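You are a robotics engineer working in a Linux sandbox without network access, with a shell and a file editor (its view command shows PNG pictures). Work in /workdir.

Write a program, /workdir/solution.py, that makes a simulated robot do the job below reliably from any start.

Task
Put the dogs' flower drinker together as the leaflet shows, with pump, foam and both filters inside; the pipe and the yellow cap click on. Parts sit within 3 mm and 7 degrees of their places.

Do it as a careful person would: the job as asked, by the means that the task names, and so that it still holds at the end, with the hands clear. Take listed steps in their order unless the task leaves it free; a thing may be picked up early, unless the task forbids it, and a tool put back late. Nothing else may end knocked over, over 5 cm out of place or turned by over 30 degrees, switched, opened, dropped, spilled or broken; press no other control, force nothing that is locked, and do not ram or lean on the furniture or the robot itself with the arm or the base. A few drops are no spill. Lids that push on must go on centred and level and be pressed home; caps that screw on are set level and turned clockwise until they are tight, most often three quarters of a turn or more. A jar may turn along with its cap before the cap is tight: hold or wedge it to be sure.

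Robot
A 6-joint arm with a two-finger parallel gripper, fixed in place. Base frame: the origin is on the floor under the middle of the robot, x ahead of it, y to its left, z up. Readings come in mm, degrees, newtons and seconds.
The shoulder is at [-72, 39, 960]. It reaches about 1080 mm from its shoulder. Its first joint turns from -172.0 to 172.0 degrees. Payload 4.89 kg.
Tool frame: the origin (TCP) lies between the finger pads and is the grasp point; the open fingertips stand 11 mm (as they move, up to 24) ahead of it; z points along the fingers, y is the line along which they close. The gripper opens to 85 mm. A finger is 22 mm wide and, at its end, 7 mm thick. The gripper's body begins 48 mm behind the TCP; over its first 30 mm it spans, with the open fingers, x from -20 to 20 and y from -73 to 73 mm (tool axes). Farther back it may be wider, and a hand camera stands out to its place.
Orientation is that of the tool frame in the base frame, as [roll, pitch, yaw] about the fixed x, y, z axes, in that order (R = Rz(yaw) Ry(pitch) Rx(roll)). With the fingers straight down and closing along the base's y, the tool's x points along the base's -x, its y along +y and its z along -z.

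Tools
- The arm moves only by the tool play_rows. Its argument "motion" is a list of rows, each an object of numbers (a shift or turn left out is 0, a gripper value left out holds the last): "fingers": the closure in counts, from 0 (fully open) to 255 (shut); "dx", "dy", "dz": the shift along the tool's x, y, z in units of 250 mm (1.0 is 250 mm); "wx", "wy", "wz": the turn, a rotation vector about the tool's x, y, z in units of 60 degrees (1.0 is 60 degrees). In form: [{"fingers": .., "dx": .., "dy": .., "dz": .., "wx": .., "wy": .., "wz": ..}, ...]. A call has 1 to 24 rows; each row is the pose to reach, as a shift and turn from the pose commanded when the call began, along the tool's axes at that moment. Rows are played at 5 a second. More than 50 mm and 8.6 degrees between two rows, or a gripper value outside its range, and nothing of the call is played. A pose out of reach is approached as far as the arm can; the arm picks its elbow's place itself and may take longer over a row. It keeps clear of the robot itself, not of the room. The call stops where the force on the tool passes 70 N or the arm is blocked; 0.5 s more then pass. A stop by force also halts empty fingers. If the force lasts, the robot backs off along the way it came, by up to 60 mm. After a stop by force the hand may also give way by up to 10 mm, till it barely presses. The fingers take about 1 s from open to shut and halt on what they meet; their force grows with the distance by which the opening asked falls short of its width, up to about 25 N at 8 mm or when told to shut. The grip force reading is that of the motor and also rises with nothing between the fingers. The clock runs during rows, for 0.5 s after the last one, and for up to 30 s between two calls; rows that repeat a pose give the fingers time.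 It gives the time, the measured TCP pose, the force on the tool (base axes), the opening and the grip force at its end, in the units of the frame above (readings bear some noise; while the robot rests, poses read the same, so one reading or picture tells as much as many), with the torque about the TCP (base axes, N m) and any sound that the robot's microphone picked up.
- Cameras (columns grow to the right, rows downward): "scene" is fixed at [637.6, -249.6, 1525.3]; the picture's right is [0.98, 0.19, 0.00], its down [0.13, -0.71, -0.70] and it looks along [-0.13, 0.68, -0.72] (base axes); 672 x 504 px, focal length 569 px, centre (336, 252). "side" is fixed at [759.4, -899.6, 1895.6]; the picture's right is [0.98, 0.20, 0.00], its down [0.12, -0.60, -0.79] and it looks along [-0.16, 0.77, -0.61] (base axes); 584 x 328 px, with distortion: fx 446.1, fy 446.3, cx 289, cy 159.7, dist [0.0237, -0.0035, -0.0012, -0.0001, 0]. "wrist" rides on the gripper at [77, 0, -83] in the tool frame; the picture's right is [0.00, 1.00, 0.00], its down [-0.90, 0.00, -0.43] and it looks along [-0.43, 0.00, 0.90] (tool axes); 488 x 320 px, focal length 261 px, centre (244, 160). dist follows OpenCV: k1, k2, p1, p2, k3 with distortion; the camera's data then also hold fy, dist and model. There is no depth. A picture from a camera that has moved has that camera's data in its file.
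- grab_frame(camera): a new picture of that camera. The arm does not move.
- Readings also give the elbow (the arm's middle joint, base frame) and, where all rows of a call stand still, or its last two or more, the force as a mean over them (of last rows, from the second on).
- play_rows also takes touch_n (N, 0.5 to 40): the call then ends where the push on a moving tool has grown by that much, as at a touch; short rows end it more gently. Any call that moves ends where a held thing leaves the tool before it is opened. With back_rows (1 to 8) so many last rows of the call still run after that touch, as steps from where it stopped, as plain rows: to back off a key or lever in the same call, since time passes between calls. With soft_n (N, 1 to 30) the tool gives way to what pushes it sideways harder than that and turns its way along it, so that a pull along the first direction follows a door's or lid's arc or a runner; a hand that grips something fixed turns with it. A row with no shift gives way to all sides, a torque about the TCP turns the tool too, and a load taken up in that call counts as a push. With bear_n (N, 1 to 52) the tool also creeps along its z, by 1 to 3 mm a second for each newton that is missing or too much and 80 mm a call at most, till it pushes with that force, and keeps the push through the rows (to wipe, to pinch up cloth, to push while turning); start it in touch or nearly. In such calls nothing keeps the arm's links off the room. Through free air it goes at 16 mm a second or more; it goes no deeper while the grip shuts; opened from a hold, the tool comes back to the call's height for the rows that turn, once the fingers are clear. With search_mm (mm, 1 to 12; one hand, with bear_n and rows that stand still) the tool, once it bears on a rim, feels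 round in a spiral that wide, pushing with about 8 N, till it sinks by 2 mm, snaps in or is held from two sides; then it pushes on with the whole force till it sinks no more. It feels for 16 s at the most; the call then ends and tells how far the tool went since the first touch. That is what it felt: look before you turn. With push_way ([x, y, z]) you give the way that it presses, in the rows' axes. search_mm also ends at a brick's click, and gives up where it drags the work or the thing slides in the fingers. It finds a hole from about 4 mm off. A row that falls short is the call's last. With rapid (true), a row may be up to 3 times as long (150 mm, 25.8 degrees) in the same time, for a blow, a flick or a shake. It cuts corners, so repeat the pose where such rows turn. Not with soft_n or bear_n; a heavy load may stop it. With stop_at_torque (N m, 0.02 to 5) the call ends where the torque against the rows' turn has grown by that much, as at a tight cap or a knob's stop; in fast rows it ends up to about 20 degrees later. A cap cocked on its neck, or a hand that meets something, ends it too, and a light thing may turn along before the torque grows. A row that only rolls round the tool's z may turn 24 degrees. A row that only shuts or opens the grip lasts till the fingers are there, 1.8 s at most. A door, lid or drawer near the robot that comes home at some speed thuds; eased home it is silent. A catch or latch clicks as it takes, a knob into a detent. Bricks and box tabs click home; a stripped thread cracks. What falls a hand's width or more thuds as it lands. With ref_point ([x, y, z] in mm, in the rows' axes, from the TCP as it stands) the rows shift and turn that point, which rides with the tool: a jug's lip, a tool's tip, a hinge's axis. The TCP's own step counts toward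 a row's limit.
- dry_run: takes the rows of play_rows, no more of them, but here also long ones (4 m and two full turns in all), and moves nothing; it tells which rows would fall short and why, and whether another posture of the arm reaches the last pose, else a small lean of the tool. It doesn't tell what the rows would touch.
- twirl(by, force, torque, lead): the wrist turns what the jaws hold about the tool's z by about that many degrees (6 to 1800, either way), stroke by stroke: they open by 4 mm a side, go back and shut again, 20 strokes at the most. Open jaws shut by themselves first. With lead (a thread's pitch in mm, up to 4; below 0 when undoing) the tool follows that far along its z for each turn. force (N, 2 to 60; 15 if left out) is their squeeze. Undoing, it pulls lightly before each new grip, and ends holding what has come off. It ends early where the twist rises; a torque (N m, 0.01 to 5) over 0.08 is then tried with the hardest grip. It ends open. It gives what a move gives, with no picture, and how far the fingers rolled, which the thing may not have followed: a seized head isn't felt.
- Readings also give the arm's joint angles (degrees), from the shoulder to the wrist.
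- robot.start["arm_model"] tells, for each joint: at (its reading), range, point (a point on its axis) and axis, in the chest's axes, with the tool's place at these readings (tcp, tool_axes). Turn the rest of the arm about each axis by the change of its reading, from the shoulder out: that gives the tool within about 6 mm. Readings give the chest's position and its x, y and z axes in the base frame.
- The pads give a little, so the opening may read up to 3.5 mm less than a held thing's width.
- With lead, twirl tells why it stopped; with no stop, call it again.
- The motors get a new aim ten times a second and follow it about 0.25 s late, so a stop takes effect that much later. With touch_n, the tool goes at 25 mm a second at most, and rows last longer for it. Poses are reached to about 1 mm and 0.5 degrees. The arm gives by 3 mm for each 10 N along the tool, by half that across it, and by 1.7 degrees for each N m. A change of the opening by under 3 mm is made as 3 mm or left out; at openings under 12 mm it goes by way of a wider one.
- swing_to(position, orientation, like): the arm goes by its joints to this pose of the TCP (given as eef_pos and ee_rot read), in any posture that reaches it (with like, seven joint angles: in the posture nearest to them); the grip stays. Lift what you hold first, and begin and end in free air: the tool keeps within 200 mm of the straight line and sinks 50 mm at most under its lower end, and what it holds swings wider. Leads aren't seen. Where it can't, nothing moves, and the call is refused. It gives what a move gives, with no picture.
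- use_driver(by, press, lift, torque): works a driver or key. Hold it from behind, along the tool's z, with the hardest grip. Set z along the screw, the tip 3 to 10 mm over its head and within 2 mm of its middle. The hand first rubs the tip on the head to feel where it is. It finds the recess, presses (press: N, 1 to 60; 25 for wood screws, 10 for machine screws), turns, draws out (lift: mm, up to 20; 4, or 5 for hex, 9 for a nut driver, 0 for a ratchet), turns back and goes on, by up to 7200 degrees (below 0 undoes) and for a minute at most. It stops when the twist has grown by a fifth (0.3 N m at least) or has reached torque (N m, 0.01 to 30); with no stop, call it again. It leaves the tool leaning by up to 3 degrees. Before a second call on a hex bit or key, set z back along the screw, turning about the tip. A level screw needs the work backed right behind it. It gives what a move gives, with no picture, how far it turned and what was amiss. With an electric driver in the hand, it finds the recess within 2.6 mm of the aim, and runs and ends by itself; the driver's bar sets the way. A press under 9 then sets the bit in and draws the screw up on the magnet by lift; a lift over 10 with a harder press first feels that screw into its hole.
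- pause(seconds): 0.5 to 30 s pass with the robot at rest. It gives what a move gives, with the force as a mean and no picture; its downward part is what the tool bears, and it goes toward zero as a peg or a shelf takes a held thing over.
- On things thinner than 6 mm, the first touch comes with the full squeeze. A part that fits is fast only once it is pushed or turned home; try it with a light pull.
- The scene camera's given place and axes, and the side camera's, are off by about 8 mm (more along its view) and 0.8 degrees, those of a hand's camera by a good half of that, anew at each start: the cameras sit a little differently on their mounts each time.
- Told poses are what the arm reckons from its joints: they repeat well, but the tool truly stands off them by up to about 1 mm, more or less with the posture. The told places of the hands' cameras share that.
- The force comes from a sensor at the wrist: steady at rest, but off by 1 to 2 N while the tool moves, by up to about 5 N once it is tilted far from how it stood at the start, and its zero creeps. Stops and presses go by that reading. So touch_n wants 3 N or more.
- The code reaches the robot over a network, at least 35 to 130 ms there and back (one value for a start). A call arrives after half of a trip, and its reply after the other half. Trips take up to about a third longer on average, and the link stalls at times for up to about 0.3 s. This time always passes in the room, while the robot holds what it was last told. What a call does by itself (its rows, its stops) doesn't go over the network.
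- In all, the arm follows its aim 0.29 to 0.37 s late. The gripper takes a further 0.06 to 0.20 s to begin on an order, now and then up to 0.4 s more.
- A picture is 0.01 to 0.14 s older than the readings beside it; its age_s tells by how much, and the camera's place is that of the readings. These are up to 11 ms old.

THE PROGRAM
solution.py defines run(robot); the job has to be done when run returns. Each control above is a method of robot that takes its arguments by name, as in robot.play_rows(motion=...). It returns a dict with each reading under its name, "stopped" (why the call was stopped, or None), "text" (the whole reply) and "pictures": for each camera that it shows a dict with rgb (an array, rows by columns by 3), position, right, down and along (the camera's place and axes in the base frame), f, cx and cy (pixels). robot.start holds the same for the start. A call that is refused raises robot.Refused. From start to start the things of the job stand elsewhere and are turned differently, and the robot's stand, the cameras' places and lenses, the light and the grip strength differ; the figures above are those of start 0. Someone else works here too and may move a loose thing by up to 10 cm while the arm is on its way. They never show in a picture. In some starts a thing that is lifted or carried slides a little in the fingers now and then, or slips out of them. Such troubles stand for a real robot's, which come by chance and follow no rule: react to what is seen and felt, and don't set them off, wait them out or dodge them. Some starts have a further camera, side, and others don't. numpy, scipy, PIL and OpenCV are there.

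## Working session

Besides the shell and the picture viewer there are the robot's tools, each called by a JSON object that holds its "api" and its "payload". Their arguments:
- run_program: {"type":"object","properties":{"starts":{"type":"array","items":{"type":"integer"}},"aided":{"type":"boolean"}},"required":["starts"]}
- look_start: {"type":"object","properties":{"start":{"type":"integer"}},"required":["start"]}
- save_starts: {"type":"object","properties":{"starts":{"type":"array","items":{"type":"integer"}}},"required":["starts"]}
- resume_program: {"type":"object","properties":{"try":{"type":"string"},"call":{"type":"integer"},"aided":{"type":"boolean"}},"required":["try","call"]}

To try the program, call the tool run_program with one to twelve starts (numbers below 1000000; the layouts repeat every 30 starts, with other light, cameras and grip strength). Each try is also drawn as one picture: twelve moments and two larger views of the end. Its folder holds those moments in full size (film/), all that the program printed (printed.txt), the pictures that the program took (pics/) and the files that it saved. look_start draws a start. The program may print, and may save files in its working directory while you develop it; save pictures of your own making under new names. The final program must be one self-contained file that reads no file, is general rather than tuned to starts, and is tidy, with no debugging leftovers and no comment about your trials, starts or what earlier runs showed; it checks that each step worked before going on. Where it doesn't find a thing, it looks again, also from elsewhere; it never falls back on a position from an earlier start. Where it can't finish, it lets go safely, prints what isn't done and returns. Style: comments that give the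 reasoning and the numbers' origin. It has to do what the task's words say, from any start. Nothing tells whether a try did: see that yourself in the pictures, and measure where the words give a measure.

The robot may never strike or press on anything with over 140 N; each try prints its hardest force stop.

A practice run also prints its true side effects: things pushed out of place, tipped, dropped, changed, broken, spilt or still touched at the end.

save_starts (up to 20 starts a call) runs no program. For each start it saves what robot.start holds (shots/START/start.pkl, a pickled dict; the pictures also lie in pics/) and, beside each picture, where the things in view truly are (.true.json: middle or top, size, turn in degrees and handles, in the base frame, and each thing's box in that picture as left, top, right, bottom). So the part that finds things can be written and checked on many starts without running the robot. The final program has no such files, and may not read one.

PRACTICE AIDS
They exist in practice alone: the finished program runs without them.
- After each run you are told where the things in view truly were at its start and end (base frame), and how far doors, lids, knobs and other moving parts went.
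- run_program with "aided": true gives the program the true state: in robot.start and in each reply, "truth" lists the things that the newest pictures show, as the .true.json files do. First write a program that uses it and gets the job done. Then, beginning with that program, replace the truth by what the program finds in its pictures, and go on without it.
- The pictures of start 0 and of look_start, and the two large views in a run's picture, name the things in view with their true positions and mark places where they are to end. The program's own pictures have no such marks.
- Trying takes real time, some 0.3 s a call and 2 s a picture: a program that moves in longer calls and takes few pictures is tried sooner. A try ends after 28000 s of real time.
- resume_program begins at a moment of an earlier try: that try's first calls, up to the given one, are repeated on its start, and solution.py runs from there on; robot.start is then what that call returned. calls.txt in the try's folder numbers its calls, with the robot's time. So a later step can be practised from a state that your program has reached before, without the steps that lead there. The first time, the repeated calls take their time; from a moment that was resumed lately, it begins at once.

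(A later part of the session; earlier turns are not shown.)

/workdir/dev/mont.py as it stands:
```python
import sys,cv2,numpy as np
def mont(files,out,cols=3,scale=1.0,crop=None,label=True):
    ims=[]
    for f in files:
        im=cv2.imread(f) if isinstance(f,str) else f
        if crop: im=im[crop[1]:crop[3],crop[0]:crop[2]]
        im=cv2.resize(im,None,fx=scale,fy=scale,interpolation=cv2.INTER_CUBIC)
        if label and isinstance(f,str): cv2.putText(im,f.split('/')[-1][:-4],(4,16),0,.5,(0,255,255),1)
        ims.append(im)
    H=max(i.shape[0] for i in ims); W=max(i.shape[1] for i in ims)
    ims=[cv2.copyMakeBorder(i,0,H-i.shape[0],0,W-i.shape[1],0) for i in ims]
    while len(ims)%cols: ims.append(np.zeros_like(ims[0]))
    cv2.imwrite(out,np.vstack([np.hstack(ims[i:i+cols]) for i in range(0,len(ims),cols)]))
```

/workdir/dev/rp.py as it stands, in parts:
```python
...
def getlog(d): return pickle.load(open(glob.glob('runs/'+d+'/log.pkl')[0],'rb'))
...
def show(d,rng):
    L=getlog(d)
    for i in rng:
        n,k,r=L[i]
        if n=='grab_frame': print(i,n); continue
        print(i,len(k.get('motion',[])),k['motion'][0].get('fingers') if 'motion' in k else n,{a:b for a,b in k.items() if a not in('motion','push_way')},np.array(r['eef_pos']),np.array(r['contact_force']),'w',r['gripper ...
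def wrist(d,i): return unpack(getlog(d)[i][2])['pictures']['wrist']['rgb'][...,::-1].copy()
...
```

{"api": "run_program", "payload": {"starts": [33,35,36,37,41,42,43,44,45,46,47,48], "aided": true}}

```text
start 33: the program ran to its end; ended at 446 s after 222 calls; force stops 0; side effects: none; picture: runs/026_start33/film.png
truly, at the start (base frame, mm): drinker basin middle [555.0, 416.0, 771.0], turned -138.0 degrees; drinker pump middle [248.0, 602.0, 764.0], turned -171.0 degrees; filter foam middle [312.0, 466.0, 759.0], turned -99.0 degrees; filter pan middle [385.0, 626.0, 760.0], turned -45.0 degrees; charcoal filter middle [712.0, 177.0, 751.0], turned -136.0 degrees; charcoal filter middle [628.0, 137.0, 751.0], turned 51.0 degrees; drinking deck middle [796.0, 240.0, 755.0], turned -53.0 degrees; daisy ring middle [745.0, 108.0, 751.0], turned -53.0 degrees; riser pipe middle [393.0, 455.0, 753.0], turned -130.0 degrees; spout cap middle [660.0, 241.0, 752.0], turned -16.0 degrees; drinker parts tray middle [343.0, 583.0, 748.0], turned -45.0 degrees; drinker leaflet middle [674.0, 685.0, 873.0], turned -45.0 degrees; drinker parts tray middle [736.0, 195.0, 746.0], turned -53.0 degrees
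truly, at the end (base frame, mm): drinker basin middle [555.0, 416.0, 771.0], turned -138.0 degrees; drinker pump middle [560.0, 421.0, 768.0], turned -138.0 degrees; filter foam middle [597.0, 454.0, 763.0], turned -138.0 degrees; filter pan middle [554.0, 416.0, 810.0], turned -138.0 degrees; charcoal filter middle [517.0, 382.0, 806.0], turned -138.0 degrees; charcoal filter middle [591.0, 450.0, 806.0], turned 42.0 degrees; drinking deck middle [554.0, 416.0, 825.0], turned 42.0 degrees; daisy ring middle [554.0, 416.0, 843.0], turned -48.0 degrees; riser pipe middle [554.0, 416.0, 818.0], turned -112.0 degrees; spout cap middle [554.0, 416.0, 859.0], turned 6.0 degrees; drinker leaflet middle [674.0, 685.0, 873.0], turned -45.0 degrees; drinker parts tray middle [343.0, 583.0, 748.0], turned -45.0 degrees; drinker parts tray middle [736.0, 195.0, 746.0], turned -53.0 degrees
[222] The drinker is put together.
[222] cpu 52 calls 222

start 35: the program ran to its end; ended at 432 s after 200 calls; force stops 0; side effects: none; picture: runs/026_start35/film.png
truly, at the start (base frame, mm): drinker basin middle [552.0, 394.0, 771.0], turned 96.0 degrees; drinker pump middle [285.0, 604.0, 764.0], turned 38.0 degrees; filter foam middle [320.0, 558.0, 759.0], turned 117.0 degrees; filter pan middle [380.0, 689.0, 760.0], turned 150.0 degrees; charcoal filter middle [630.0, 230.0, 751.0], turned -73.0 degrees; charcoal filter middle [690.0, 181.0, 751.0], turned -175.0 degrees; drinking deck middle [797.0, 255.0, 755.0], turned -45.0 degrees; daisy ring middle [754.0, 121.0, 751.0], turned -114.0 degrees; riser pipe middle [376.0, 505.0, 753.0], turned 177.0 degrees; spout cap middle [677.0, 83.0, 752.0], turned 96.0 degrees; drinker parts tray middle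 [745.0, 201.0, 746.0], turned -45.0 degrees
truly, at the end (base frame, mm): drinker basin middle [552.0, 394.0, 771.0], turned 96.0 degrees; drinker pump middle [552.0, 386.0, 768.0], turned 97.0 degrees; filter foam middle [558.0, 336.0, 763.0], turned 96.0 degrees; filter pan middle [551.0, 394.0, 810.0], turned 96.0 degrees; charcoal filter middle [547.0, 444.0, 806.0], turned -84.0 degrees; charcoal filter middle [556.0, 344.0, 806.0], turned -85.0 degrees; drinking deck middle [551.0, 394.0, 825.0], turned -86.0 degrees; daisy ring middle [552.0, 395.0, 843.0], turned -85.0 degrees; riser pipe middle [552.0, 394.0, 818.0], turned -116.0 degrees; spout cap middle [552.0, 394.0, 859.0], turned 95.0 degrees; drinker leaflet middle [783.0, 595.0, 873.0], turned -41.0 degrees; drinker parts tray middle [745.0, 201.0, 746.0], turned -45.0 degrees; drinker parts tray middle [351.0, 612.0, 748.0], turned -48.0 degrees
[200] The drinker is put together.
[200] cpu 59 calls 200

start 36: the program ran to its end; ended at 832 s after 256 calls; force stops 0; side effects: none; picture: runs/026_start36/film.png
truly, at the start (base frame, mm): drinker basin middle [613.0, 483.0, 771.0], turned -37.0 degrees; drinker pump middle [285.0, 622.0, 764.0], turned 67.0 degrees; filter foam middle [358.0, 540.0, 759.0], turned 50.0 degrees; filter pan middle [457.0, 680.0, 760.0], turned 122.0 degrees; charcoal filter middle [641.0, 270.0, 751.0], turned -80.0 degrees; charcoal filter middle [705.0, 219.0, 751.0], turned -53.0 degrees; drinking deck middle [858.0, 307.0, 755.0], turned -53.0 degrees; daisy ring middle [744.0, 143.0, 751.0], turned -115.0 degrees; riser pipe middle [416.0, 569.0, 753.0], turned 126.0 degrees; spout cap middle [743.0, 304.0, 752.0], turned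 -123.0 degrees; drinker parts tray middle [799.0, 261.0, 746.0], turned -53.0 degrees
truly, at the end (base frame, mm): drinker basin middle [613.0, 483.0, 771.0], turned -37.0 degrees; drinker pump middle [606.0, 488.0, 768.0], turned -36.0 degrees; filter foam middle [567.0, 518.0, 763.0], turned -36.0 degrees; filter pan middle [613.0, 483.0, 810.0], turned 143.0 degrees; charcoal filter middle [641.0, 270.0, 751.0], turned -80.0 degrees; charcoal filter middle [705.0, 219.0, 751.0], turned -53.0 degrees; drinking deck middle [858.0, 307.0, 755.0], turned -53.0 degrees; daisy ring middle [744.0, 143.0, 751.0], turned -115.0 degrees; riser pipe middle [613.0, 484.0, 818.0], turned -174.0 degrees; spout cap middle [743.0, 304.0, 752.0], turned -123.0 degrees; drinker parts tray middle [799.0, 261.0, 746.0], turned -53.0 degrees
[140] Trying again: no grasp works where it lies.
[169] Trying again: no grasp works where it lies.
[256] Giving up: the filter was not found. Not fitted: filter, filter, deck, daisy, cap.
[256] cpu 422 calls 256

start 37: the program ran to its end; ended at 558 s after 259 calls; force stops 0; side effects: none; picture: runs/026_start37/film.png
truly, at the start (base frame, mm): drinker basin middle [572.0, 409.0, 771.0], turned 17.0 degrees; drinker pump middle [245.0, 572.0, 764.0], turned -128.0 degrees; filter foam middle [313.0, 432.0, 759.0], turned -27.0 degrees; filter pan middle [385.0, 626.0, 760.0], turned -45.0 degrees; charcoal filter middle [649.0, 227.0, 751.0], turned 41.0 degrees; charcoal filter middle [642.0, 147.0, 751.0], turned -45.0 degrees; drinking deck middle [782.0, 254.0, 755.0], turned -45.0 degrees; daisy ring middle [750.0, 116.0, 751.0], turned -45.0 degrees; riser pipe middle [392.0, 492.0, 753.0], turned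 -10.0 degrees; spout cap middle [667.0, 91.0, 752.0], turned -136.0 degrees
truly, at the end (base frame, mm): drinker basin middle [573.0, 409.0, 771.0], turned 17.0 degrees; drinker pump middle [564.0, 408.0, 768.0], turned 17.0 degrees; filter foam middle [517.0, 392.0, 763.0], turned 17.0 degrees; filter pan middle [572.0, 410.0, 810.0], turned 17.0 degrees; charcoal filter middle [619.0, 425.0, 806.0], turned 18.0 degrees; charcoal filter middle [524.0, 396.0, 806.0], turned 17.0 degrees; drinking deck middle [571.0, 410.0, 825.0], turned 17.0 degrees; daisy ring middle [571.0, 410.0, 843.0], turned 15.0 degrees; riser pipe middle [572.0, 410.0, 818.0], turned -104.0 degrees; spout cap middle [572.0, 410.0, 859.0], turned -111.0 degrees; drinker leaflet middle [703.0, 658.0, 873.0], turned -52.0 degrees; drinker parts tray middle [729.0, 201.0, 746.0], turned -45.0 degrees; drinker parts tray middle [343.0, 583.0, 748.0], turned -45.0 degrees
[63] Trying again: a move was stopped in row 3: the held thing left the tool; the commanded pose is now the measured one.
[209] Trying again: the fingers got no good hold of the daisy.
[259] The drinker is put together.
[259] cpu 77 calls 259

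start 41: the program ran to its end; ended at 394 s after 208 calls; force stops 0; side effects: none; picture: runs/026_start41/film.png
truly, at the start (base frame, mm): drinker basin middle [648.0, 383.0, 771.0], turned -121.0 degrees; drinker pump middle [351.0, 532.0, 764.0], turned -177.0 degrees; filter foam middle [409.0, 485.0, 759.0], turned 167.0 degrees; filter pan middle [466.0, 597.0, 760.0], turned -36.0 degrees; charcoal filter middle [730.0, 212.0, 751.0], turned 83.0 degrees; charcoal filter middle [745.0, 121.0, 751.0], turned -52.0 degrees; drinking deck middle [896.0, 211.0, 755.0], turned -52.0 degrees; daisy ring middle [849.0, 78.0, 751.0], turned -52.0 degrees; riser pipe middle [510.0, 457.0, 753.0], turned 63.0 degrees; spout cap middle [801.0, 142.0, 752.0], turned 76.0 degrees; drinker parts tray middle [431.0, 549.0, 748.0], turned -36.0 degrees
truly, at the end (base frame, mm): drinker basin middle [599.0, 304.0, 771.0], turned -121.0 degrees; drinker pump middle [603.0, 310.0, 768.0], turned -122.0 degrees; filter foam middle [629.0, 353.0, 763.0], turned -121.0 degrees; filter pan middle [598.0, 303.0, 810.0], turned -121.0 degrees; charcoal filter middle [572.0, 260.0, 806.0], turned 58.0 degrees; charcoal filter middle [624.0, 346.0, 806.0], turned 59.0 degrees; drinking deck middle [598.0, 303.0, 825.0], turned 57.0 degrees; daisy ring middle [599.0, 304.0, 843.0], turned -33.0 degrees; riser pipe middle [599.0, 303.0, 818.0], turned -174.0 degrees; spout cap middle [599.0, 303.0, 859.0], turned 98.0 degrees; drinker parts tray middle [838.0, 165.0, 746.0], turned -52.0 degrees; drinker parts tray middle [431.0, 549.0, 748.0], turned -36.0 degrees; drinker leaflet middle [788.0, 663.0, 873.0], turned -40.0 degrees
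[5] Looking again: the basin is not where it was.
[170] Trying again: the daisy does not sit right.
[208] The drinker is put together.
[208] cpu 59 calls 208

start 42: the program ran to its end; ended at 496 s after 226 calls; force stops 0; side effects: none; picture: runs/026_start42/film.png
truly, at the start (base frame, mm): drinker basin middle [694.0, 468.0, 771.0], turned 136.0 degrees; drinker pump middle [323.0, 612.0, 764.0], turned -50.0 degrees; filter foam middle [349.0, 543.0, 759.0], turned -139.0 degrees; filter pan middle [513.0, 608.0, 760.0], turned -149.0 degrees; charcoal filter middle [762.0, 274.0, 751.0], turned -94.0 degrees; charcoal filter middle [805.0, 192.0, 751.0], turned 137.0 degrees; drinking deck middle [918.0, 272.0, 755.0], turned -50.0 degrees; daisy ring middle [875.0, 137.0, 751.0], turned -50.0 degrees; riser pipe middle [424.0, 457.0, 753.0], turned -164.0 degrees; spout cap middle [751.0, 147.0, 752.0], turned 98.0 degrees; drinker parts tray middle [442.0, 611.0, 748.0], turned -50.0 degrees
truly, at the end (base frame, mm): drinker basin middle [694.0, 469.0, 771.0], turned 136.0 degrees; drinker pump middle [699.0, 463.0, 768.0], turned 136.0 degrees; filter foam middle [735.0, 429.0, 763.0], turned 136.0 degrees; filter pan middle [693.0, 468.0, 810.0], turned 136.0 degrees; charcoal filter middle [657.0, 503.0, 806.0], turned 136.0 degrees; charcoal filter middle [729.0, 434.0, 806.0], turned 135.0 degrees; drinking deck middle [693.0, 468.0, 825.0], turned -44.0 degrees; daisy ring middle [693.0, 468.0, 843.0], turned -43.0 degrees; riser pipe middle [693.0, 469.0, 818.0], turned -161.0 degrees; spout cap middle [693.0, 469.0, 859.0], turned 106.0 degrees; drinker leaflet middle [861.0, 646.0, 873.0], turned -43.0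 degrees; drinker parts tray middle [442.0, 611.0, 748.0], turned -50.0 degrees; drinker parts tray middle [860.0, 224.0, 746.0], turned -50.0 degrees
[175] Trying again: the fingers got no good hold of the daisy.
[226] The drinker is put together.
[226] cpu 64 calls 226

start 43: the program ran to its end; ended at 396 s after 203 calls; force stops 0; side effects: none; picture: runs/026_start43/film.png
truly, at the start (base frame, mm): drinker basin middle [713.0, 460.0, 771.0], turned 36.0 degrees; drinker pump middle [355.0, 634.0, 764.0], turned -9.0 degrees; filter foam middle [441.0, 512.0, 759.0], turned -23.0 degrees; filter pan middle [498.0, 720.0, 760.0], turned 21.0 degrees; charcoal filter middle [857.0, 117.0, 751.0], turned -56.0 degrees; charcoal filter middle [786.0, 221.0, 751.0], turned -81.0 degrees; drinking deck middle [924.0, 318.0, 755.0], turned -43.0 degrees; daisy ring middle [896.0, 179.0, 751.0], turned -43.0 degrees; riser pipe middle [616.0, 623.0, 753.0], turned -155.0 degrees; spout cap middle [824.0, 278.0, 752.0], turned 10.0 degrees
truly, at the end (base frame, mm): drinker basin middle [713.0, 460.0, 771.0], turned 36.0 degrees; drinker pump middle [706.0, 456.0, 768.0], turned 36.0 degrees; filter foam middle [666.0, 427.0, 763.0], turned 36.0 degrees; filter pan middle [712.0, 461.0, 810.0], turned 36.0 degrees; charcoal filter middle [752.0, 490.0, 806.0], turned 36.0 degrees; charcoal filter middle [672.0, 432.0, 806.0], turned -143.0 degrees; drinking deck middle [713.0, 461.0, 825.0], turned 36.0 degrees; daisy ring middle [712.0, 461.0, 843.0], turned -54.0 degrees; riser pipe middle [712.0, 461.0, 818.0], turned -122.0 degrees; spout cap middle [712.0, 461.0, 859.0], turned 33.0 degrees; drinker parts tray middle [873.0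, 264.0, 746.0], turned -43.0 degrees; drinker leaflet middle [896.0, 698.0, 873.0], turned -50.0 degrees; drinker parts tray middle [479.0, 663.0, 748.0], turned -52.0 degrees
[203] The drinker is put together.
[203] cpu 63 calls 203

start 44: the program ran to its end; ended at 345 s after 190 calls; force stops 0; side effects: none; picture: runs/026_start44/film.png
truly, at the start (base frame, mm): drinker basin middle [590.0, 353.0, 771.0], turned 44.0 degrees; drinker pump middle [355.0, 462.0, 764.0], turned 138.0 degrees; filter foam middle [288.0, 536.0, 759.0], turned 134.0 degrees; filter pan middle [423.0, 653.0, 760.0], turned -48.0 degrees; charcoal filter middle [651.0, 203.0, 751.0], turned -27.0 degrees; charcoal filter middle [697.0, 141.0, 751.0], turned -40.0 degrees; drinking deck middle [826.0, 262.0, 755.0], turned -40.0 degrees; daisy ring middle [808.0, 121.0, 751.0], turned -40.0 degrees; riser pipe middle [388.0, 517.0, 753.0], turned -17.0 degrees; spout cap middle [772.0, 74.0, 752.0], turned 178.0 degrees; drinker parts tray middle [379.0, 613.0, 748.0], turned -48.0 degrees; teal t-shirt middle [203.0, 835.0, 786.0], its own corners (two of the hem, then the upper outer ends) [[243.0, 734.0, 742.0], [233.0, 770.0, 741.0], [300.0, 794.0, 770.0], [289.0, 784.0, 744.0]], the middle of its top edge [177.0, 891.0, 819.0], 13% lying open
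truly, at the end (base frame, mm): drinker basin middle [590.0, 353.0, 771.0], turned 44.0 degrees; drinker pump middle [584.0, 348.0, 768.0], turned 44.0 degrees; filter foam middle [549.0, 313.0, 763.0], turned 44.0 degrees; filter pan middle [590.0, 353.0, 810.0], turned -136.0 degrees; charcoal filter middle [554.0, 318.0, 806.0], turned 44.0 degrees; charcoal filter middle [626.0, 387.0, 806.0], turned 44.0 degrees; drinking deck middle [590.0, 354.0, 825.0], turned 44.0 degrees; daisy ring middle [590.0, 353.0, 843.0], turned -47.0 degrees; riser pipe middle [590.0, 353.0, 818.0], turned -129.0 degrees; spout cap middle [590.0, 353.0, 859.0], turned -152.0 degrees; drinker parts tray middle [779.0, 204.0, 746.0], turned -40.0 degrees; drinker leaflet middle [848.0, 585.0, 873.0], turned -56.0 degrees; drinker parts tray middle [379.0, 613.0, 748.0], turned -48.0 degrees
[190] The drinker is put together.
[190] cpu 50 calls 190

start 45: the program ran to its end; ended at 396 s after 207 calls; force stops 0; side effects: none; picture: runs/026_start45/film.png
truly, at the start (base frame, mm): drinker basin middle [620.0, 525.0, 771.0], turned -75.0 degrees; drinker pump middle [252.0, 688.0, 764.0], turned -45.0 degrees; filter foam middle [293.0, 641.0, 759.0], turned -24.0 degrees; filter pan middle [421.0, 682.0, 760.0], turned 142.0 degrees; charcoal filter middle [665.0, 324.0, 751.0], turned -69.0 degrees; charcoal filter middle [736.0, 295.0, 751.0], turned -20.0 degrees; drinking deck middle [842.0, 364.0, 755.0], turned -46.0 degrees; daisy ring middle [807.0, 227.0, 751.0], turned -46.0 degrees; riser pipe middle [336.0, 600.0, 753.0], turned 10.0 degrees; spout cap middle [732.0, 196.0, 752.0], turned 123.0 degrees; drinker parts tray middle [788.0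, 313.0, 746.0], turned -46.0 degrees
truly, at the end (base frame, mm): drinker basin middle [620.0, 525.0, 771.0], turned -75.0 degrees; drinker pump middle [617.0, 533.0, 768.0], turned -75.0 degrees; filter foam middle [605.0, 582.0, 763.0], turned -75.0 degrees; filter pan middle [619.0, 525.0, 810.0], turned 105.0 degrees; charcoal filter middle [632.0, 476.0, 806.0], turned -74.0 degrees; charcoal filter middle [606.0, 572.0, 806.0], turned 105.0 degrees; drinking deck middle [619.0, 524.0, 825.0], turned -75.0 degrees; daisy ring middle [619.0, 524.0, 843.0], turned -30.0 degrees; riser pipe middle [619.0, 525.0, 818.0], turned -113.0 degrees; spout cap middle [619.0, 525.0, 859.0], turned 150.0 degrees; drinker leaflet middle [790.0, 728.0, 873.0], turned -43.0 degrees; drinker parts tray middle [788.0, 313.0, 746.0], turned -46.0 degrees; drinker parts tray middle [370.0, 696.0, 748.0], turned -45.0 degrees
[46] Trying again: the fingers got no good hold of the pump.
[207] The drinker is put together.
[207] cpu 63 calls 207

start 46: the program ran to its end; ended at 417 s after 207 calls; force stops 0; side effects: none; picture: runs/026_start46/film.png
truly, at the start (base frame, mm): drinker basin middle [605.0, 431.0, 771.0], turned 18.0 degrees; drinker pump middle [279.0, 603.0, 764.0], turned 2.0 degrees; filter foam middle [376.0, 587.0, 759.0], turned 79.0 degrees; filter pan middle [420.0, 722.0, 760.0], turned -32.0 degrees; charcoal filter middle [716.0, 294.0, 751.0], turned -55.0 degrees; charcoal filter middle [730.0, 215.0, 751.0], turned -54.0 degrees; drinking deck middle [885.0, 299.0, 755.0], turned -54.0 degrees; daisy ring middle [832.0, 168.0, 751.0], turned -54.0 degrees; riser pipe middle [430.0, 516.0, 753.0], turned 49.0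 degrees; spout cap middle [809.0, 249.0, 752.0], turned 31.0 degrees
truly, at the end (base frame, mm): drinker basin middle [605.0, 430.0, 771.0], turned 18.0 degrees; drinker pump middle [597.0, 428.0, 768.0], turned 18.0 degrees; filter foam middle [549.0, 413.0, 763.0], turned 18.0 degrees; filter pan middle [605.0, 431.0, 810.0], turned 17.0 degrees; charcoal filter middle [652.0, 446.0, 806.0], turned 19.0 degrees; charcoal filter middle [557.0, 415.0, 806.0], turned 18.0 degrees; drinking deck middle [605.0, 431.0, 825.0], turned 18.0 degrees; daisy ring middle [605.0, 431.0, 843.0], turned -28.0 degrees; riser pipe middle [604.0, 431.0, 818.0], turned -136.0 degrees; spout cap middle [604.0, 431.0, 859.0], turned 45.0 degrees; drinker leaflet middle [859.0, 641.0, 873.0], turned -45.0 degrees; drinker parts tray middle [825.0, 255.0, 746.0], turned -54.0 degrees; drinker parts tray middle [388.0, 671.0, 748.0], turned -32.0 degrees
[207] The drinker is put together.
[207] cpu 64 calls 207

start 47: the program ran to its end; ended at 474 s after 218 calls; force stops 0; side effects: none; picture: runs/026_start47/film.png
truly, at the start (base frame, mm): drinker basin middle [673.0, 375.0, 771.0], turned -8.0 degrees; drinker pump middle [413.0, 596.0, 764.0], turned 36.0 degrees; filter foam middle [430.0, 486.0, 759.0], turned 13.0 degrees; filter pan middle [524.0, 629.0, 760.0], turned -47.0 degrees; charcoal filter middle [742.0, 175.0, 751.0], turned -41.0 degrees; charcoal filter middle [821.0, 155.0, 751.0], turned 32.0 degrees; drinking deck middle [928.0, 244.0, 755.0], turned -41.0 degrees; daisy ring middle [906.0, 105.0, 751.0], turned -41.0 degrees; riser pipe middle [596.0, 530.0, 752.0], turned 119.0 degrees; spout cap middle [858.0, 50.0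, 752.0], turned -41.0 degrees; teal t-shirt middle [274.0, 835.0, 786.0], its own corners (two of the hem, then the upper outer ends) [[313.0, 734.0, 742.0], [304.0, 770.0, 741.0], [370.0, 794.0, 770.0], [360.0, 785.0, 744.0]], the middle of its top edge [248.0, 891.0, 819.0], 13% lying open; drinker parts tray middle [480.0, 588.0, 748.0], turned -47.0 degrees
truly, at the end (base frame, mm): drinker basin middle [673.0, 375.0, 771.0], turned -8.0 degrees; drinker pump middle [666.0, 377.0, 768.0], turned -8.0 degrees; filter foam middle [616.0, 384.0, 767.0], turned -8.0 degrees; filter pan middle [674.0, 376.0, 810.0], turned -8.0 degrees; charcoal filter middle [723.0, 369.0, 806.0], turned -9.0 degrees; charcoal filter middle [625.0, 383.0, 806.0], turned -8.0 degrees; drinking deck middle [674.0, 376.0, 825.0], turned -10.0 degrees; daisy ring middle [674.0, 376.0, 843.0], turned -58.0 degrees; riser pipe middle [674.0, 376.0, 818.0], turned -162.0 degrees; spout cap middle [674.0, 376.0, 859.0], turned -10.0 degrees; drinker leaflet middle [904.0, 588.0, 873.0], turned -42.0 degrees; drinker parts tray middle [879.0, 188.0, 746.0], turned -41.0 degrees; drinker parts tray middle [480.0, 588.0, 748.0], turned -47.0 degrees
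[218] The drinker is put together.
[218] cpu 62 calls 218

start 48: the program ran to its end; ended at 432 s after 202 calls; force stops 0; side effects: none; picture: runs/026_start48/film.png
truly, at the start (base frame, mm): drinker basin middle [729.0, 406.0, 771.0], turned 65.0 degrees; drinker pump middle [328.0, 550.0, 764.0], turned 129.0 degrees; filter foam middle [426.0, 506.0, 759.0], turned -41.0 degrees; filter pan middle [512.0, 629.0, 760.0], turned -41.0 degrees; charcoal filter middle [758.0, 182.0, 751.0], turned -43.0 degrees; charcoal filter middle [840.0, 190.0, 751.0], turned 40.0 degrees; drinking deck middle [947.0, 245.0, 755.0], turned -43.0 degrees; daisy ring middle [920.0, 106.0, 751.0], turned -43.0 degrees; riser pipe middle [421.0, 586.0, 753.0], turned -31.0 degrees; spout cap middle [778.0, 242.0, 752.0], turned -65.0 degrees; drinker parts tray middle [473.0, 584.0, 748.0], turned -41.0 degrees
truly, at the end (base frame, mm): drinker basin middle [729.0, 406.0, 771.0], turned 65.0 degrees; drinker pump middle [726.0, 399.0, 768.0], turned 66.0 degrees; filter foam middle [706.0, 354.0, 763.0], turned -115.0 degrees; filter pan middle [728.0, 406.0, 810.0], turned -115.0 degrees; charcoal filter middle [749.0, 451.0, 806.0], turned 65.0 degrees; charcoal filter middle [707.0, 360.0, 806.0], turned 65.0 degrees; drinking deck middle [728.0, 406.0, 825.0], turned -116.0 degrees; daisy ring middle [729.0, 406.0, 843.0], turned -29.0 degrees; riser pipe middle [729.0, 406.0, 818.0], turned -93.0 degrees; spout cap middle [729.0, 406.0, 859.0], turned 14.0 degrees; drinker leaflet middle [832.0, 655.0, 873.0], turned -46.0 degrees; drinker parts tray middle [896.0, 190.0, 746.0], turned -43.0 degrees; drinker parts tray middle [473.0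, 584.0, 748.0], turned -41.0 degrees
[202] The drinker is put together.
[202] cpu 72 calls 202
```

```bash
cd /workdir && cp -r src dev/src_026 && cut -c1-190 runs/026_start36/debug.txt | sed -n '1,28p;62,110p'
```

```text
[1] basin basin m0.98 s0.98 c2.13 v1.00 at [614.4 476.8 764.6] err [ 1.4 -6.2 -6.4] tilt 0/1
[1] leaflet  m0.93 s0.93 c1.43 v1.00
[3] calibrate basin m0.93 s0.93 c1.78 v1.00 at [609.6 486.9 768.5] err [-3.4  3.9 -2.5] tilt 0/1
[5] calibrate basin m0.99 s0.99 c1.89 v0.95 at [611.7 482.  769.1] err [-1.3 -1.  -1.9] tilt 0/0
[7] calibrate basin m0.93 s0.93 c1.74 v0.98 at [613.2 483.8 768.6] err [ 0.2  0.8 -2.4] tilt 0/0
[9] calibrate basin m0.98 s0.98 c1.71 v0.91 at [613.6 483.1 771.4] err [0.6 0.1 0.4] tilt 0/0
[11] calibrate basin m0.96 s0.96 c1.89 v0.97 at [613.6 483.5 770.4] err [ 0.6  0.5 -0.6] tilt 0/0
[13] calibrate basin m0.90 s0.90 c1.75 v1.00 at [614.  483.6 770.6] err [ 1.   0.6 -0.4] tilt 0/0
[13] calibrated basin m0.00 s0.00 c0.00 v0.00 at [613.8 483.7 770.7] err [ 0.8  0.7 -0.3] tilt 0/0 [0.93, 0.98, 0.93, 0.98, 0.94, 0.89] [-2.9 -0.3 -1.6 -0.3 -0.4 -0.2]
[17] survey pan m0.99 s0.99 c1.29 v0.99 at [458.  681.4 761.1] err [1.  1.4 1.1] tilt 0/0
[17] survey deck m0.99 s0.99 c1.42 v1.00 at [859.4 308.6 754.8] err [ 1.4  1.6 -0.2] tilt 0/0
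[17] survey pump m0.93 s0.93 c1.43 v1.00 at [286.2 623.  758.5] err [ 1.2  1.  -5.5] tilt 0/0
[17] survey daisy m0.99 s0.99 c1.14 v1.00 at [745.1 144.1 750. ] err [ 1.1  1.1 -1. ] tilt 0/0
[17] survey foam m0.97 s0.97 c1.21 v1.00 at [359.1 540.8 759. ] err [1.1 0.8 0. ] tilt 0/0
[17] survey pipe m0.97 s0.99 c1.31 v1.00 at [417.2 569.4 752.5] err [ 1.2  0.4 -0.5] tilt 93/93
[17] survey filter
[17] survey filter
[17] survey cap m0.80 s0.80 c1.43 v1.00 at [743.8 306.4 751.8] err [ 0.8  2.4 -0.2] tilt 0/0
[17] tray  m0.88 s0.88 c2.50 v1.00
[17] tray  m0.76 s0.76 c2.50 v0.89
[19] close foam m0.98 s0.98 c1.40 v1.00 at [358.8 540.8 761. ] err [0.8 0.8 2. ] tilt 0/1
[19] refresh filter
[19] refresh filter
[21] settle foam m0.89 s0.95 c0.94 v1.00 at [358.9 541.2 758.7] err [ 0.9  1.2 -0.3] tilt 0/0 free 0.98 [ 0.2  0.   1.   0.2 -0.9 -0. ] True
[24] grip foam 28.1 [50.3  0.   0. ] [-0.1  1.   0.8] 0.0
[30] held slid foam m0.84 s0.84 c1.27 v0.85 at [568.6 520.2 836.7] err [ 1.6  0.2 -0.3] tilt 0/0 [ 1.   1.7 -0.4  0.  -0.1 -0. ] firm 0.84
[30] follow basin m0.37 s0.85 c2.17 v0.33 at [614.1 483.4 770.7] err [ 1.1  0.4 -0.3] tilt 0/0 [ 0.3 -0.1 -0.   0.  -0.  -0. ]
[32] down foam [ 0.2  0.2 -0.2 -0.1 -0.1 -0.1] 1.4  True
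[96] follow basin m0.00 s1.00 c0.00 v0.08 at [612.1 483.7 770.7] err [-0.9  0.7 -0.3] tilt 0/0 [-1.4 -0.7  0.  -0.   0.  -0.4]
[98] down pan [  0.7  -0.4 -57.    0.    0.1   0.3] -1.4  True
[100] down pan [ 0.2  0.  -0.1  0.1  0.4 -0. ] 0.9  True
[105] seated pan m0.98 s0.98 c1.15 v0.86 at [613.7 483.3 810.2] err [0.7 0.3 0.2] tilt 0/1 [0.  0.1 0.  0.5 0.3 0. ]
[107] refresh filter
[107] search filter
[109] refresh filter m0.56 s0.56 c1.31 v1.00 at [647.1 278.6 751.3] err [6.1 8.6 0.3] tilt 0/0
[109] search filter m0.74 s0.78 c1.43 v1.00 at [646.6 273.8 766.3] err [ 5.6  3.8 15.3] tilt 0/90
[111] examine above filter
[111] search filter
[113] refresh filter
[113] search filter m1.00 s1.00 c1.01 v1.00 at [705.5 218.1 750.6] err [ 0.5 -0.9 -0.4] tilt 0/0
[115] examine above filter
[115] search filter m1.00 s1.00 c1.01 v1.00 at [705.5 218.  750.6] err [ 0.5 -1.  -0.4] tilt 0/0
[118] examine above filter
[120] refresh filter
[120] search filter m0.63 s0.78 c1.40 v0.65 at [290.1 470.7 766.9] err [-350.9  200.7   15.9] tilt 0/72
[122] examine above filter
[122] search filter m0.54 s0.74 c1.43 v0.80 at [303.3 455.  759.5] err [-337.7  185.     8.5] tilt 0/89
[124] examine above filter
[126] refresh filter
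[126] search filter m0.56 s0.76 c1.43 v0.59 at [921.  268.  769.1] err [216.   49.   18.1] tilt 0/70
[128] examine above filter m0.59 s0.70 c1.39 v0.78 at [927.2 280.9 750.3] err [222.2  61.9  -0.7] tilt 0/8
[130] examine filter m0.38 s0.60 c0.78 v0.87 at [880.7 282.8 772.1] err [175.7  63.8  21.1] tilt 0/91
[130] search filter m0.40 s0.60 c1.43 v1.00 at [608.4 140.5 765.8] err [-96.6 -78.5  14.8] tilt 0/113
[132] refresh filter
[132] search filter m0.67 s0.82 c1.36 v0.71 at [856.3 541.  765.9] err [215.3 271.   14.9] tilt 0/72
[134] examine above filter m0.52 s0.73 c1.43 v1.00 at [844.7 538.6 766.9] err [203.7 268.6  15.9] tilt 0/109
[136] examine filter m0.49 s0.61 c1.42 v1.00 at [857.7 552.7 789.9] err [216.7 282.7  38.9] tilt 0/124
[136] search filter m0.52 s0.77 c0.76 v0.74 at [580.6 513.3 818.2] err [-60.4 243.3  67.2] tilt 0/94
[138] examine above filter m0.81 s0.85 c1.22 v0.76 at [566.7 517.5 799.3] err [-74.3 247.5  48.3] tilt 0/110
[140] examine filter m0.83 s0.89 c1.07 v0.74 at [564.9 519.  796.1] err [-76.1 249.   45.1] tilt 0/102
[140] follow pan m0.87 s0.88 c0.98 v0.87 at [614.  483.5 810.2] err [1.  0.5 0.2] tilt 0/0 [ 0.2  0.2  0.   0.   0.  -0. ]
[140] refresh filter
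[140] !! Trying again: no grasp works where it lies.
[142] close filter
[144] refresh filter
[144] search filter m0.96 s0.96 c1.01 v1.00 at [642.6 269.  749.8] err [ 1.6 -1.  -1.2] tilt 0/0
[146] examine above filter
[146] search filter m0.96 s0.96 c1.01 v1.00 at [642.6 269.  749.8] err [ 1.6 -1.  -1.2] tilt 0/0
[149] examine above filter
[151] refresh filter
[151] search filter m0.96 s0.96 c1.00 v1.00 at [706.2 218.2 749.7] err [ 1.2 -0.8 -1.3] tilt 0/0
[153] examine above filter
[153] search filter m0.92 s0.92 c1.11 v1.00 at [642.3 269.6 750.1] err [ 1.3 -0.4 -0.9] tilt 0/0
[155] examine above filter
[157] refresh filter
[157] search filter
[159] refresh filter
```

```bash
cd /workdir && grep -E "foam|daisy|deck" runs/026_start47/debug.txt | cut -c1-200; echo; grep -E "daisy" runs/026_start48/debug.txt | cut -c1-200; for s in 37 42; do echo; grep -E "grip daisy|settle daisy" runs/026_start$s/debug.txt | cut -c1-200; done; grep -E "grip pump|settle pump" runs/026_start45/debug.txt | cut -c1-200
```

```text
[17] survey deck m1.00 s1.00 c1.43 v1.00 at [930.  245.3 753.9] err [ 2.   1.3 -1.1] tilt 0/1
[17] survey daisy m0.99 s0.99 c1.43 v1.00 at [908.2 104.9 749. ] err [ 2.2 -0.1 -2. ] tilt 0/0
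[17] survey foam m0.98 s0.98 c1.35 v1.00 at [430.3 486.2 758.3] err [ 0.3  0.2 -0.7] tilt 0/0
[19] close foam m1.00 s1.00 c1.41 v1.00 at [430.4 485.3 760.5] err [ 0.4 -0.7  1.5] tilt 0/1
[21] settle foam m0.99 s1.00 c0.99 v1.00 at [430.7 486.2 758.6] err [ 0.7  0.2 -0.4] tilt 0/0 free 0.97 [ 0.4  0.1  1.1  0.3 -1.6  0. ] True
[24] grip foam 28.4 [12.8  0.   0. ] [0.2 0.2 0.4] 0.0
[30] held slid foam m0.89 s0.94 c1.11 v0.71 at [616.4 383.3 837.7] err [ 0.4 -0.7  0.7] tilt 0/0 [ 0.7  0.1 -0.5 -0.  -0.1  0. ] firm 0.94
[32] down foam [-0.6  0.3 -8.7 -0.1 -0.1  0.1] 0.4  True
[34] down foam [ 1.2  0.4 -1.5 -0.1 -0.1  0.1] 0.0  True
[39] seated foam m0.73 s0.73 c1.37 v1.00 at [616.3 383.5 764.4] err [ 0.3 -0.5 -2.6] tilt 14/3 [-1.8  0.1  1.9 -0.4  3.3 -1. ]
[145] close deck m0.96 s0.96 c1.40 v1.00 at [929.1 244.1 754.5] err [ 1.1  0.1 -0.5] tilt 0/0
[147] settle deck m0.96 s0.96 c1.38 v0.96 at [928.8 244.1 754.6] err [ 0.8  0.1 -0.4] tilt 0/0 free 0.97 [ 0.   0.1  0.1  0.4 -0.   0. ] True
[150] grip deck 43.9 [18.8 10.   0. ] [-0.9 -0.3 -0.2] 10
[154] held slid deck m0.84 s0.95 c1.43 v0.66 at [673.4 374.5 890.2] err [ 0.4 -0.5  0.2] tilt 0/0 [ 0.4 -1.1 -0.9 -0.  -0.3  0. ] firm 0.95
[156] down deck [ -3.6  -0.6 -18.5   0.4  -0.1  -0.1] 0.8  True
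[159] down deck [ -1.1  -1.6 -17.1   0.3  -0.   -0.1] -0.6  True
[161] down deck [ 2.  -1.4 -0.2 -0.   0.5 -0. ] 1.1  True
[166] seated deck m0.98 s0.98 c1.32 v0.93 at [673.5 373.6 824.4] err [ 0.5 -0.4 -0.6] tilt 0/0 [ 0.1 -2.4 -0.2  0.5 -0.1 -0. ]
[168] close daisy m0.99 s0.99 c1.10 v1.00 at [906.8 104.4 751. ] err [ 0.8 -0.6 -0. ] tilt 0/0
[170] settle daisy m0.99 s0.99 c1.14 v1.00 at [906.9 104.6 750.6] err [ 0.9 -0.4 -0.4] tilt 0/0 free 0.99 [-0.  -0.   0.5 -0.   0.3  0. ] True
[173] grip daisy 57.1 [26.2  0.  -0. ] [0.2 0.1 0.5] 0.0
[176] held slid daisy m0.86 s0.86 c1.01 v0.98 at [673.6 375.9 885.3] err [ 0.6 -0.1  0.3] tilt 0/0 [-0.1 -0.4 -0.3  0.  -0.   0.1] firm 0.86
[176] follow deck m0.63 s0.97 c1.43 v0.49 at [673.3 373.8 824.6] err [ 0.3 -0.2 -0.4] tilt 0/0 [-0.1 -2.3 -0.   0.  -0.   0. ]
[178] down daisy [ -0.9  -0.1 -14.6  -0.2  -0.    0.1] 1.4  True
[181] down daisy [  0.4  -1.3 -14.2  -0.5  -0.2   0.1] 1.4  True
[184] down daisy [ -1.8   2.5 -12.3   0.   -0.2   0.2] -0.9  True
[188] down daisy [-1.4  1.4  1.9  0.2  0.3 -0. ] 0.3  True
[193] follow deck m0.96 s0.96 c1.43 v0.80 at [674.8 375.6 824.6] err [ 0.8 -0.4 -0.4] tilt 0/0 [ 1.2  2.   0.   0.  -0.  -1.6]
[193] seated daisy m0.93 s0.93 c1.11 v1.00 at [673.9 375.  842.8] err [ 0.9 -0.  -0.2] tilt 0/0 [-0.7 -0.9  0.2 -0.3  0.2 -3.7]
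[203] follow deck m0.79 s0.97 c1.43 v0.62 at [674.5 375.8 824.6] err [ 0.5 -0.2 -0.4] tilt 0/0 [-0.3  0.1  0.   0.   0.  -0. ]
[211] follow deck m0.99 s0.99 c1.43 v0.82 at [674.6 375.7 824.6] err [ 0.6 -0.3 -0.4] tilt 0/0 [ 0.1 -0.1  0.   0.  -0.  -0. ]
[214] seated deck m1.00 s1.00 c1.43 v0.82 at [675.  375.7 824.4] err [ 1.  -0.3 -0.6] tilt 0/0 [ 0.4  0.2 -0.1  0.4  0.1 -0. ]
[218] follow deck m1.00 s1.00 c1.43 v0.81 at [675.  375.8 824.6] err [ 1.  -0.2 -0.4] tilt 0/0 [ 0.4  0.2 -0.   0.   0.  -0. ]
[218] seated daisy m0.79 s0.86 c1.16 v0.69 at [674.5 375.4 842.1] err [ 0.5 -0.6 -0.9] tilt 0/1 [-0.5 -0.4 -0.4  0.8  0.3 -3.3]

[17] survey daisy m0.94 s0.94 c1.28 v1.00 at [921.4 107.4 749. ] err [ 1.4  1.4 -2. ] tilt 0/0
[156] close daisy m1.00 s1.00 c1.11 v1.00 at [920.2 106.6 750.7] err [ 0.2  0.6 -0.3] tilt 0/0
[158] settle daisy m1.00 s1.00 c1.10 v1.00 at [920.4 106.6 751.1] err [0.4 0.6 0.1] tilt 0/0 free 0.97 [-0.  -0.   0.2 -0.1  0.3 -0. ] True
[161] grip daisy 57.3 [24.9 -0.  -0. ] [-0.   0.2  0.5] 0.0
[164] held slid daisy m0.95 s0.95 c1.06 v0.98 at [730.6 407.3 885.7] err [0.6 1.3 0.7] tilt 1/1 [-0.6  0.8 -0.6 -0.4  0.1  0.4] firm 0.88
[166] down daisy [ -0.2  -0.5 -14.9   0.2   0.1  -0.2] 0.4  True
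[170] down daisy [ 0.6  0.4  1.6  0.1 -0.2 -1. ] 1.0  True
[175] seated daisy m0.94 s0.94 c1.10 v1.00 at [728.2 406.1 843.9] err [0.2 0.1 0.9] tilt 0/1 [-0.4 -0.   0.9  0.5  0.7 -3.2]
[202] seated daisy m0.89 s0.96 c1.18 v0.69 at [728.8 406.5 842.9] err [-0.2  0.5 -0.1] tilt 0/2 [-0.  -0.2 -0.2  1.1 -1.2 -3.1]

[205] settle daisy m0.99 s0.99 c1.39 v1.00 at [751.1 115.6 750.4] err [ 1.1 -0.4 -0.6] tilt 0/0 free 1.00 [ 0.1  0.   0.   0.1 -0.5 -0. ] True
[208] grip daisy 46.4 [22.6  0.  -0. ] [-0.2  0.3  0.4] 0.0
[218] settle daisy m0.94 s0.94 c1.21 v1.00 at [725.9  72.4 750.4] err [ 0.9 -0.6 -0.6] tilt 0/0 free 0.98 [ 0.  -0.   0.4 -0.1 -0.  -0. ] True
[221] grip daisy 57.6 [-21.3   0.   -0. ] [0.1 0.3 0.2] 0.0

[171] settle daisy m0.99 s0.99 c1.18 v1.00 at [873.  137.8 750.3] err [-2.   0.8 -0.7] tilt 0/0 free 0.99 [ 0.  -0.  -0.3 -0.  -0.3  0. ] True
[174] grip daisy 45.9 [17.4  0.  -0. ] [-0.3 -0.1  0.5] 0.0
[185] settle daisy m0.99 s0.99 c1.28 v1.00 at [947.7 184.1 750.3] err [-1.3  0.1 -0.7] tilt 0/0 free 0.98 [ 0.   0.  -0.3  0.1 -0.   0. ] True
[188] grip daisy 57.8 [ 6.9 10.   0. ] [ 0.4 -0.1  0.7] 10.0
[42] settle pump m0.93 s0.93 c1.43 v1.00 at [250.7 689.7 758.8] err [-1.3  1.7 -5.2] tilt 0/0 free 0.95 [-0.2 -0.2  1.  -0.9  0.8 -0. ] True
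[45] grip pump 26.3 [135.1   0.   -0. ] [0.5 0.2 0.2] 0.0
[55] settle pump m0.96 s0.96 c1.43 v1.00 at [260.3 637.7 758.8] err [-0.7  1.7 -5.2] tilt 0/0 free 0.94 [-0.1  0.   0.2  0.2  0.4 -0. ] True
[58] grip pump 35.9 [135.9   0.    0. ] [ 0.2  0.2 -0.1] 3.0
```

```bash
cd /workdir && export OMP_NUM_THREADS=1 && cat > /tmp/a.py <<'EOF'
import sys; sys.path[:0]=['dev']
from rp import *
ims=[wrist('026_start36',i) for i in (3,15,107,111,113,115)]
mont(ims,'v/a.png',3)
ims=[wrist('026_start47',i) for i in (30,37,39)]
L=getlog('026_start47')
ims+= [wrist('026_start47',i) for i in range(40,90) if L[i][0]=='grab_frame'][2:5]
mont(ims,'v/b.png',3)
show('026_start47',range(29,40))
EOF
python3 /tmp/a.py
```

```text
29 11 None {} [617.3 383.3 858.3] [-1.2  0.5  0.2] w 28.4 g 9.1 t 81.6  
30 grab_frame
31 1 None {} [618.9 383.2 849. ] [-0.3  0.3 -0.1] w 28.4 g 8.6 t 84.7  
32 15 None {'touch_n': 6} [619.8 383.6 791.8] [-0.8 -0.4  0.4] w 28.4 g 8.7 t 88.0 stopped in row 14: the force on the tool changed by as much  
33 5 None {'bear_n': 9, 'search_mm': 2} [618.4 383.9 785.5] [-0.2 -0.3  2.4] w 28.4 g 8.7 t 90.9 stopped in row 5: it sank and bears again, or is held from t 
34 2 None {'touch_n': 6} [618.  383.9 784.6] [-0.9  0.5  0. ] w 28.4 g 8.4 t 92.0 stopped in row 2: the force on the tool changed by as much a 
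35 2 118.71345029239765 {} [618.1 383.9 785. ] [-0.7  0.1 -0.1] w 45.9 g 0.1 t 93.5  
36 7 None {} [618.1 383.8 859.1] [-0.3  0.2  0.4] w 45.9 g 0.0 t 95.7  
37 grab_frame
38 10 0.5988023952095887 {} [641.4 399.4 856.5] [-1.4  2.3  0.4] w 84.8 g 0.0 t 98.5  
39 grab_frame
```

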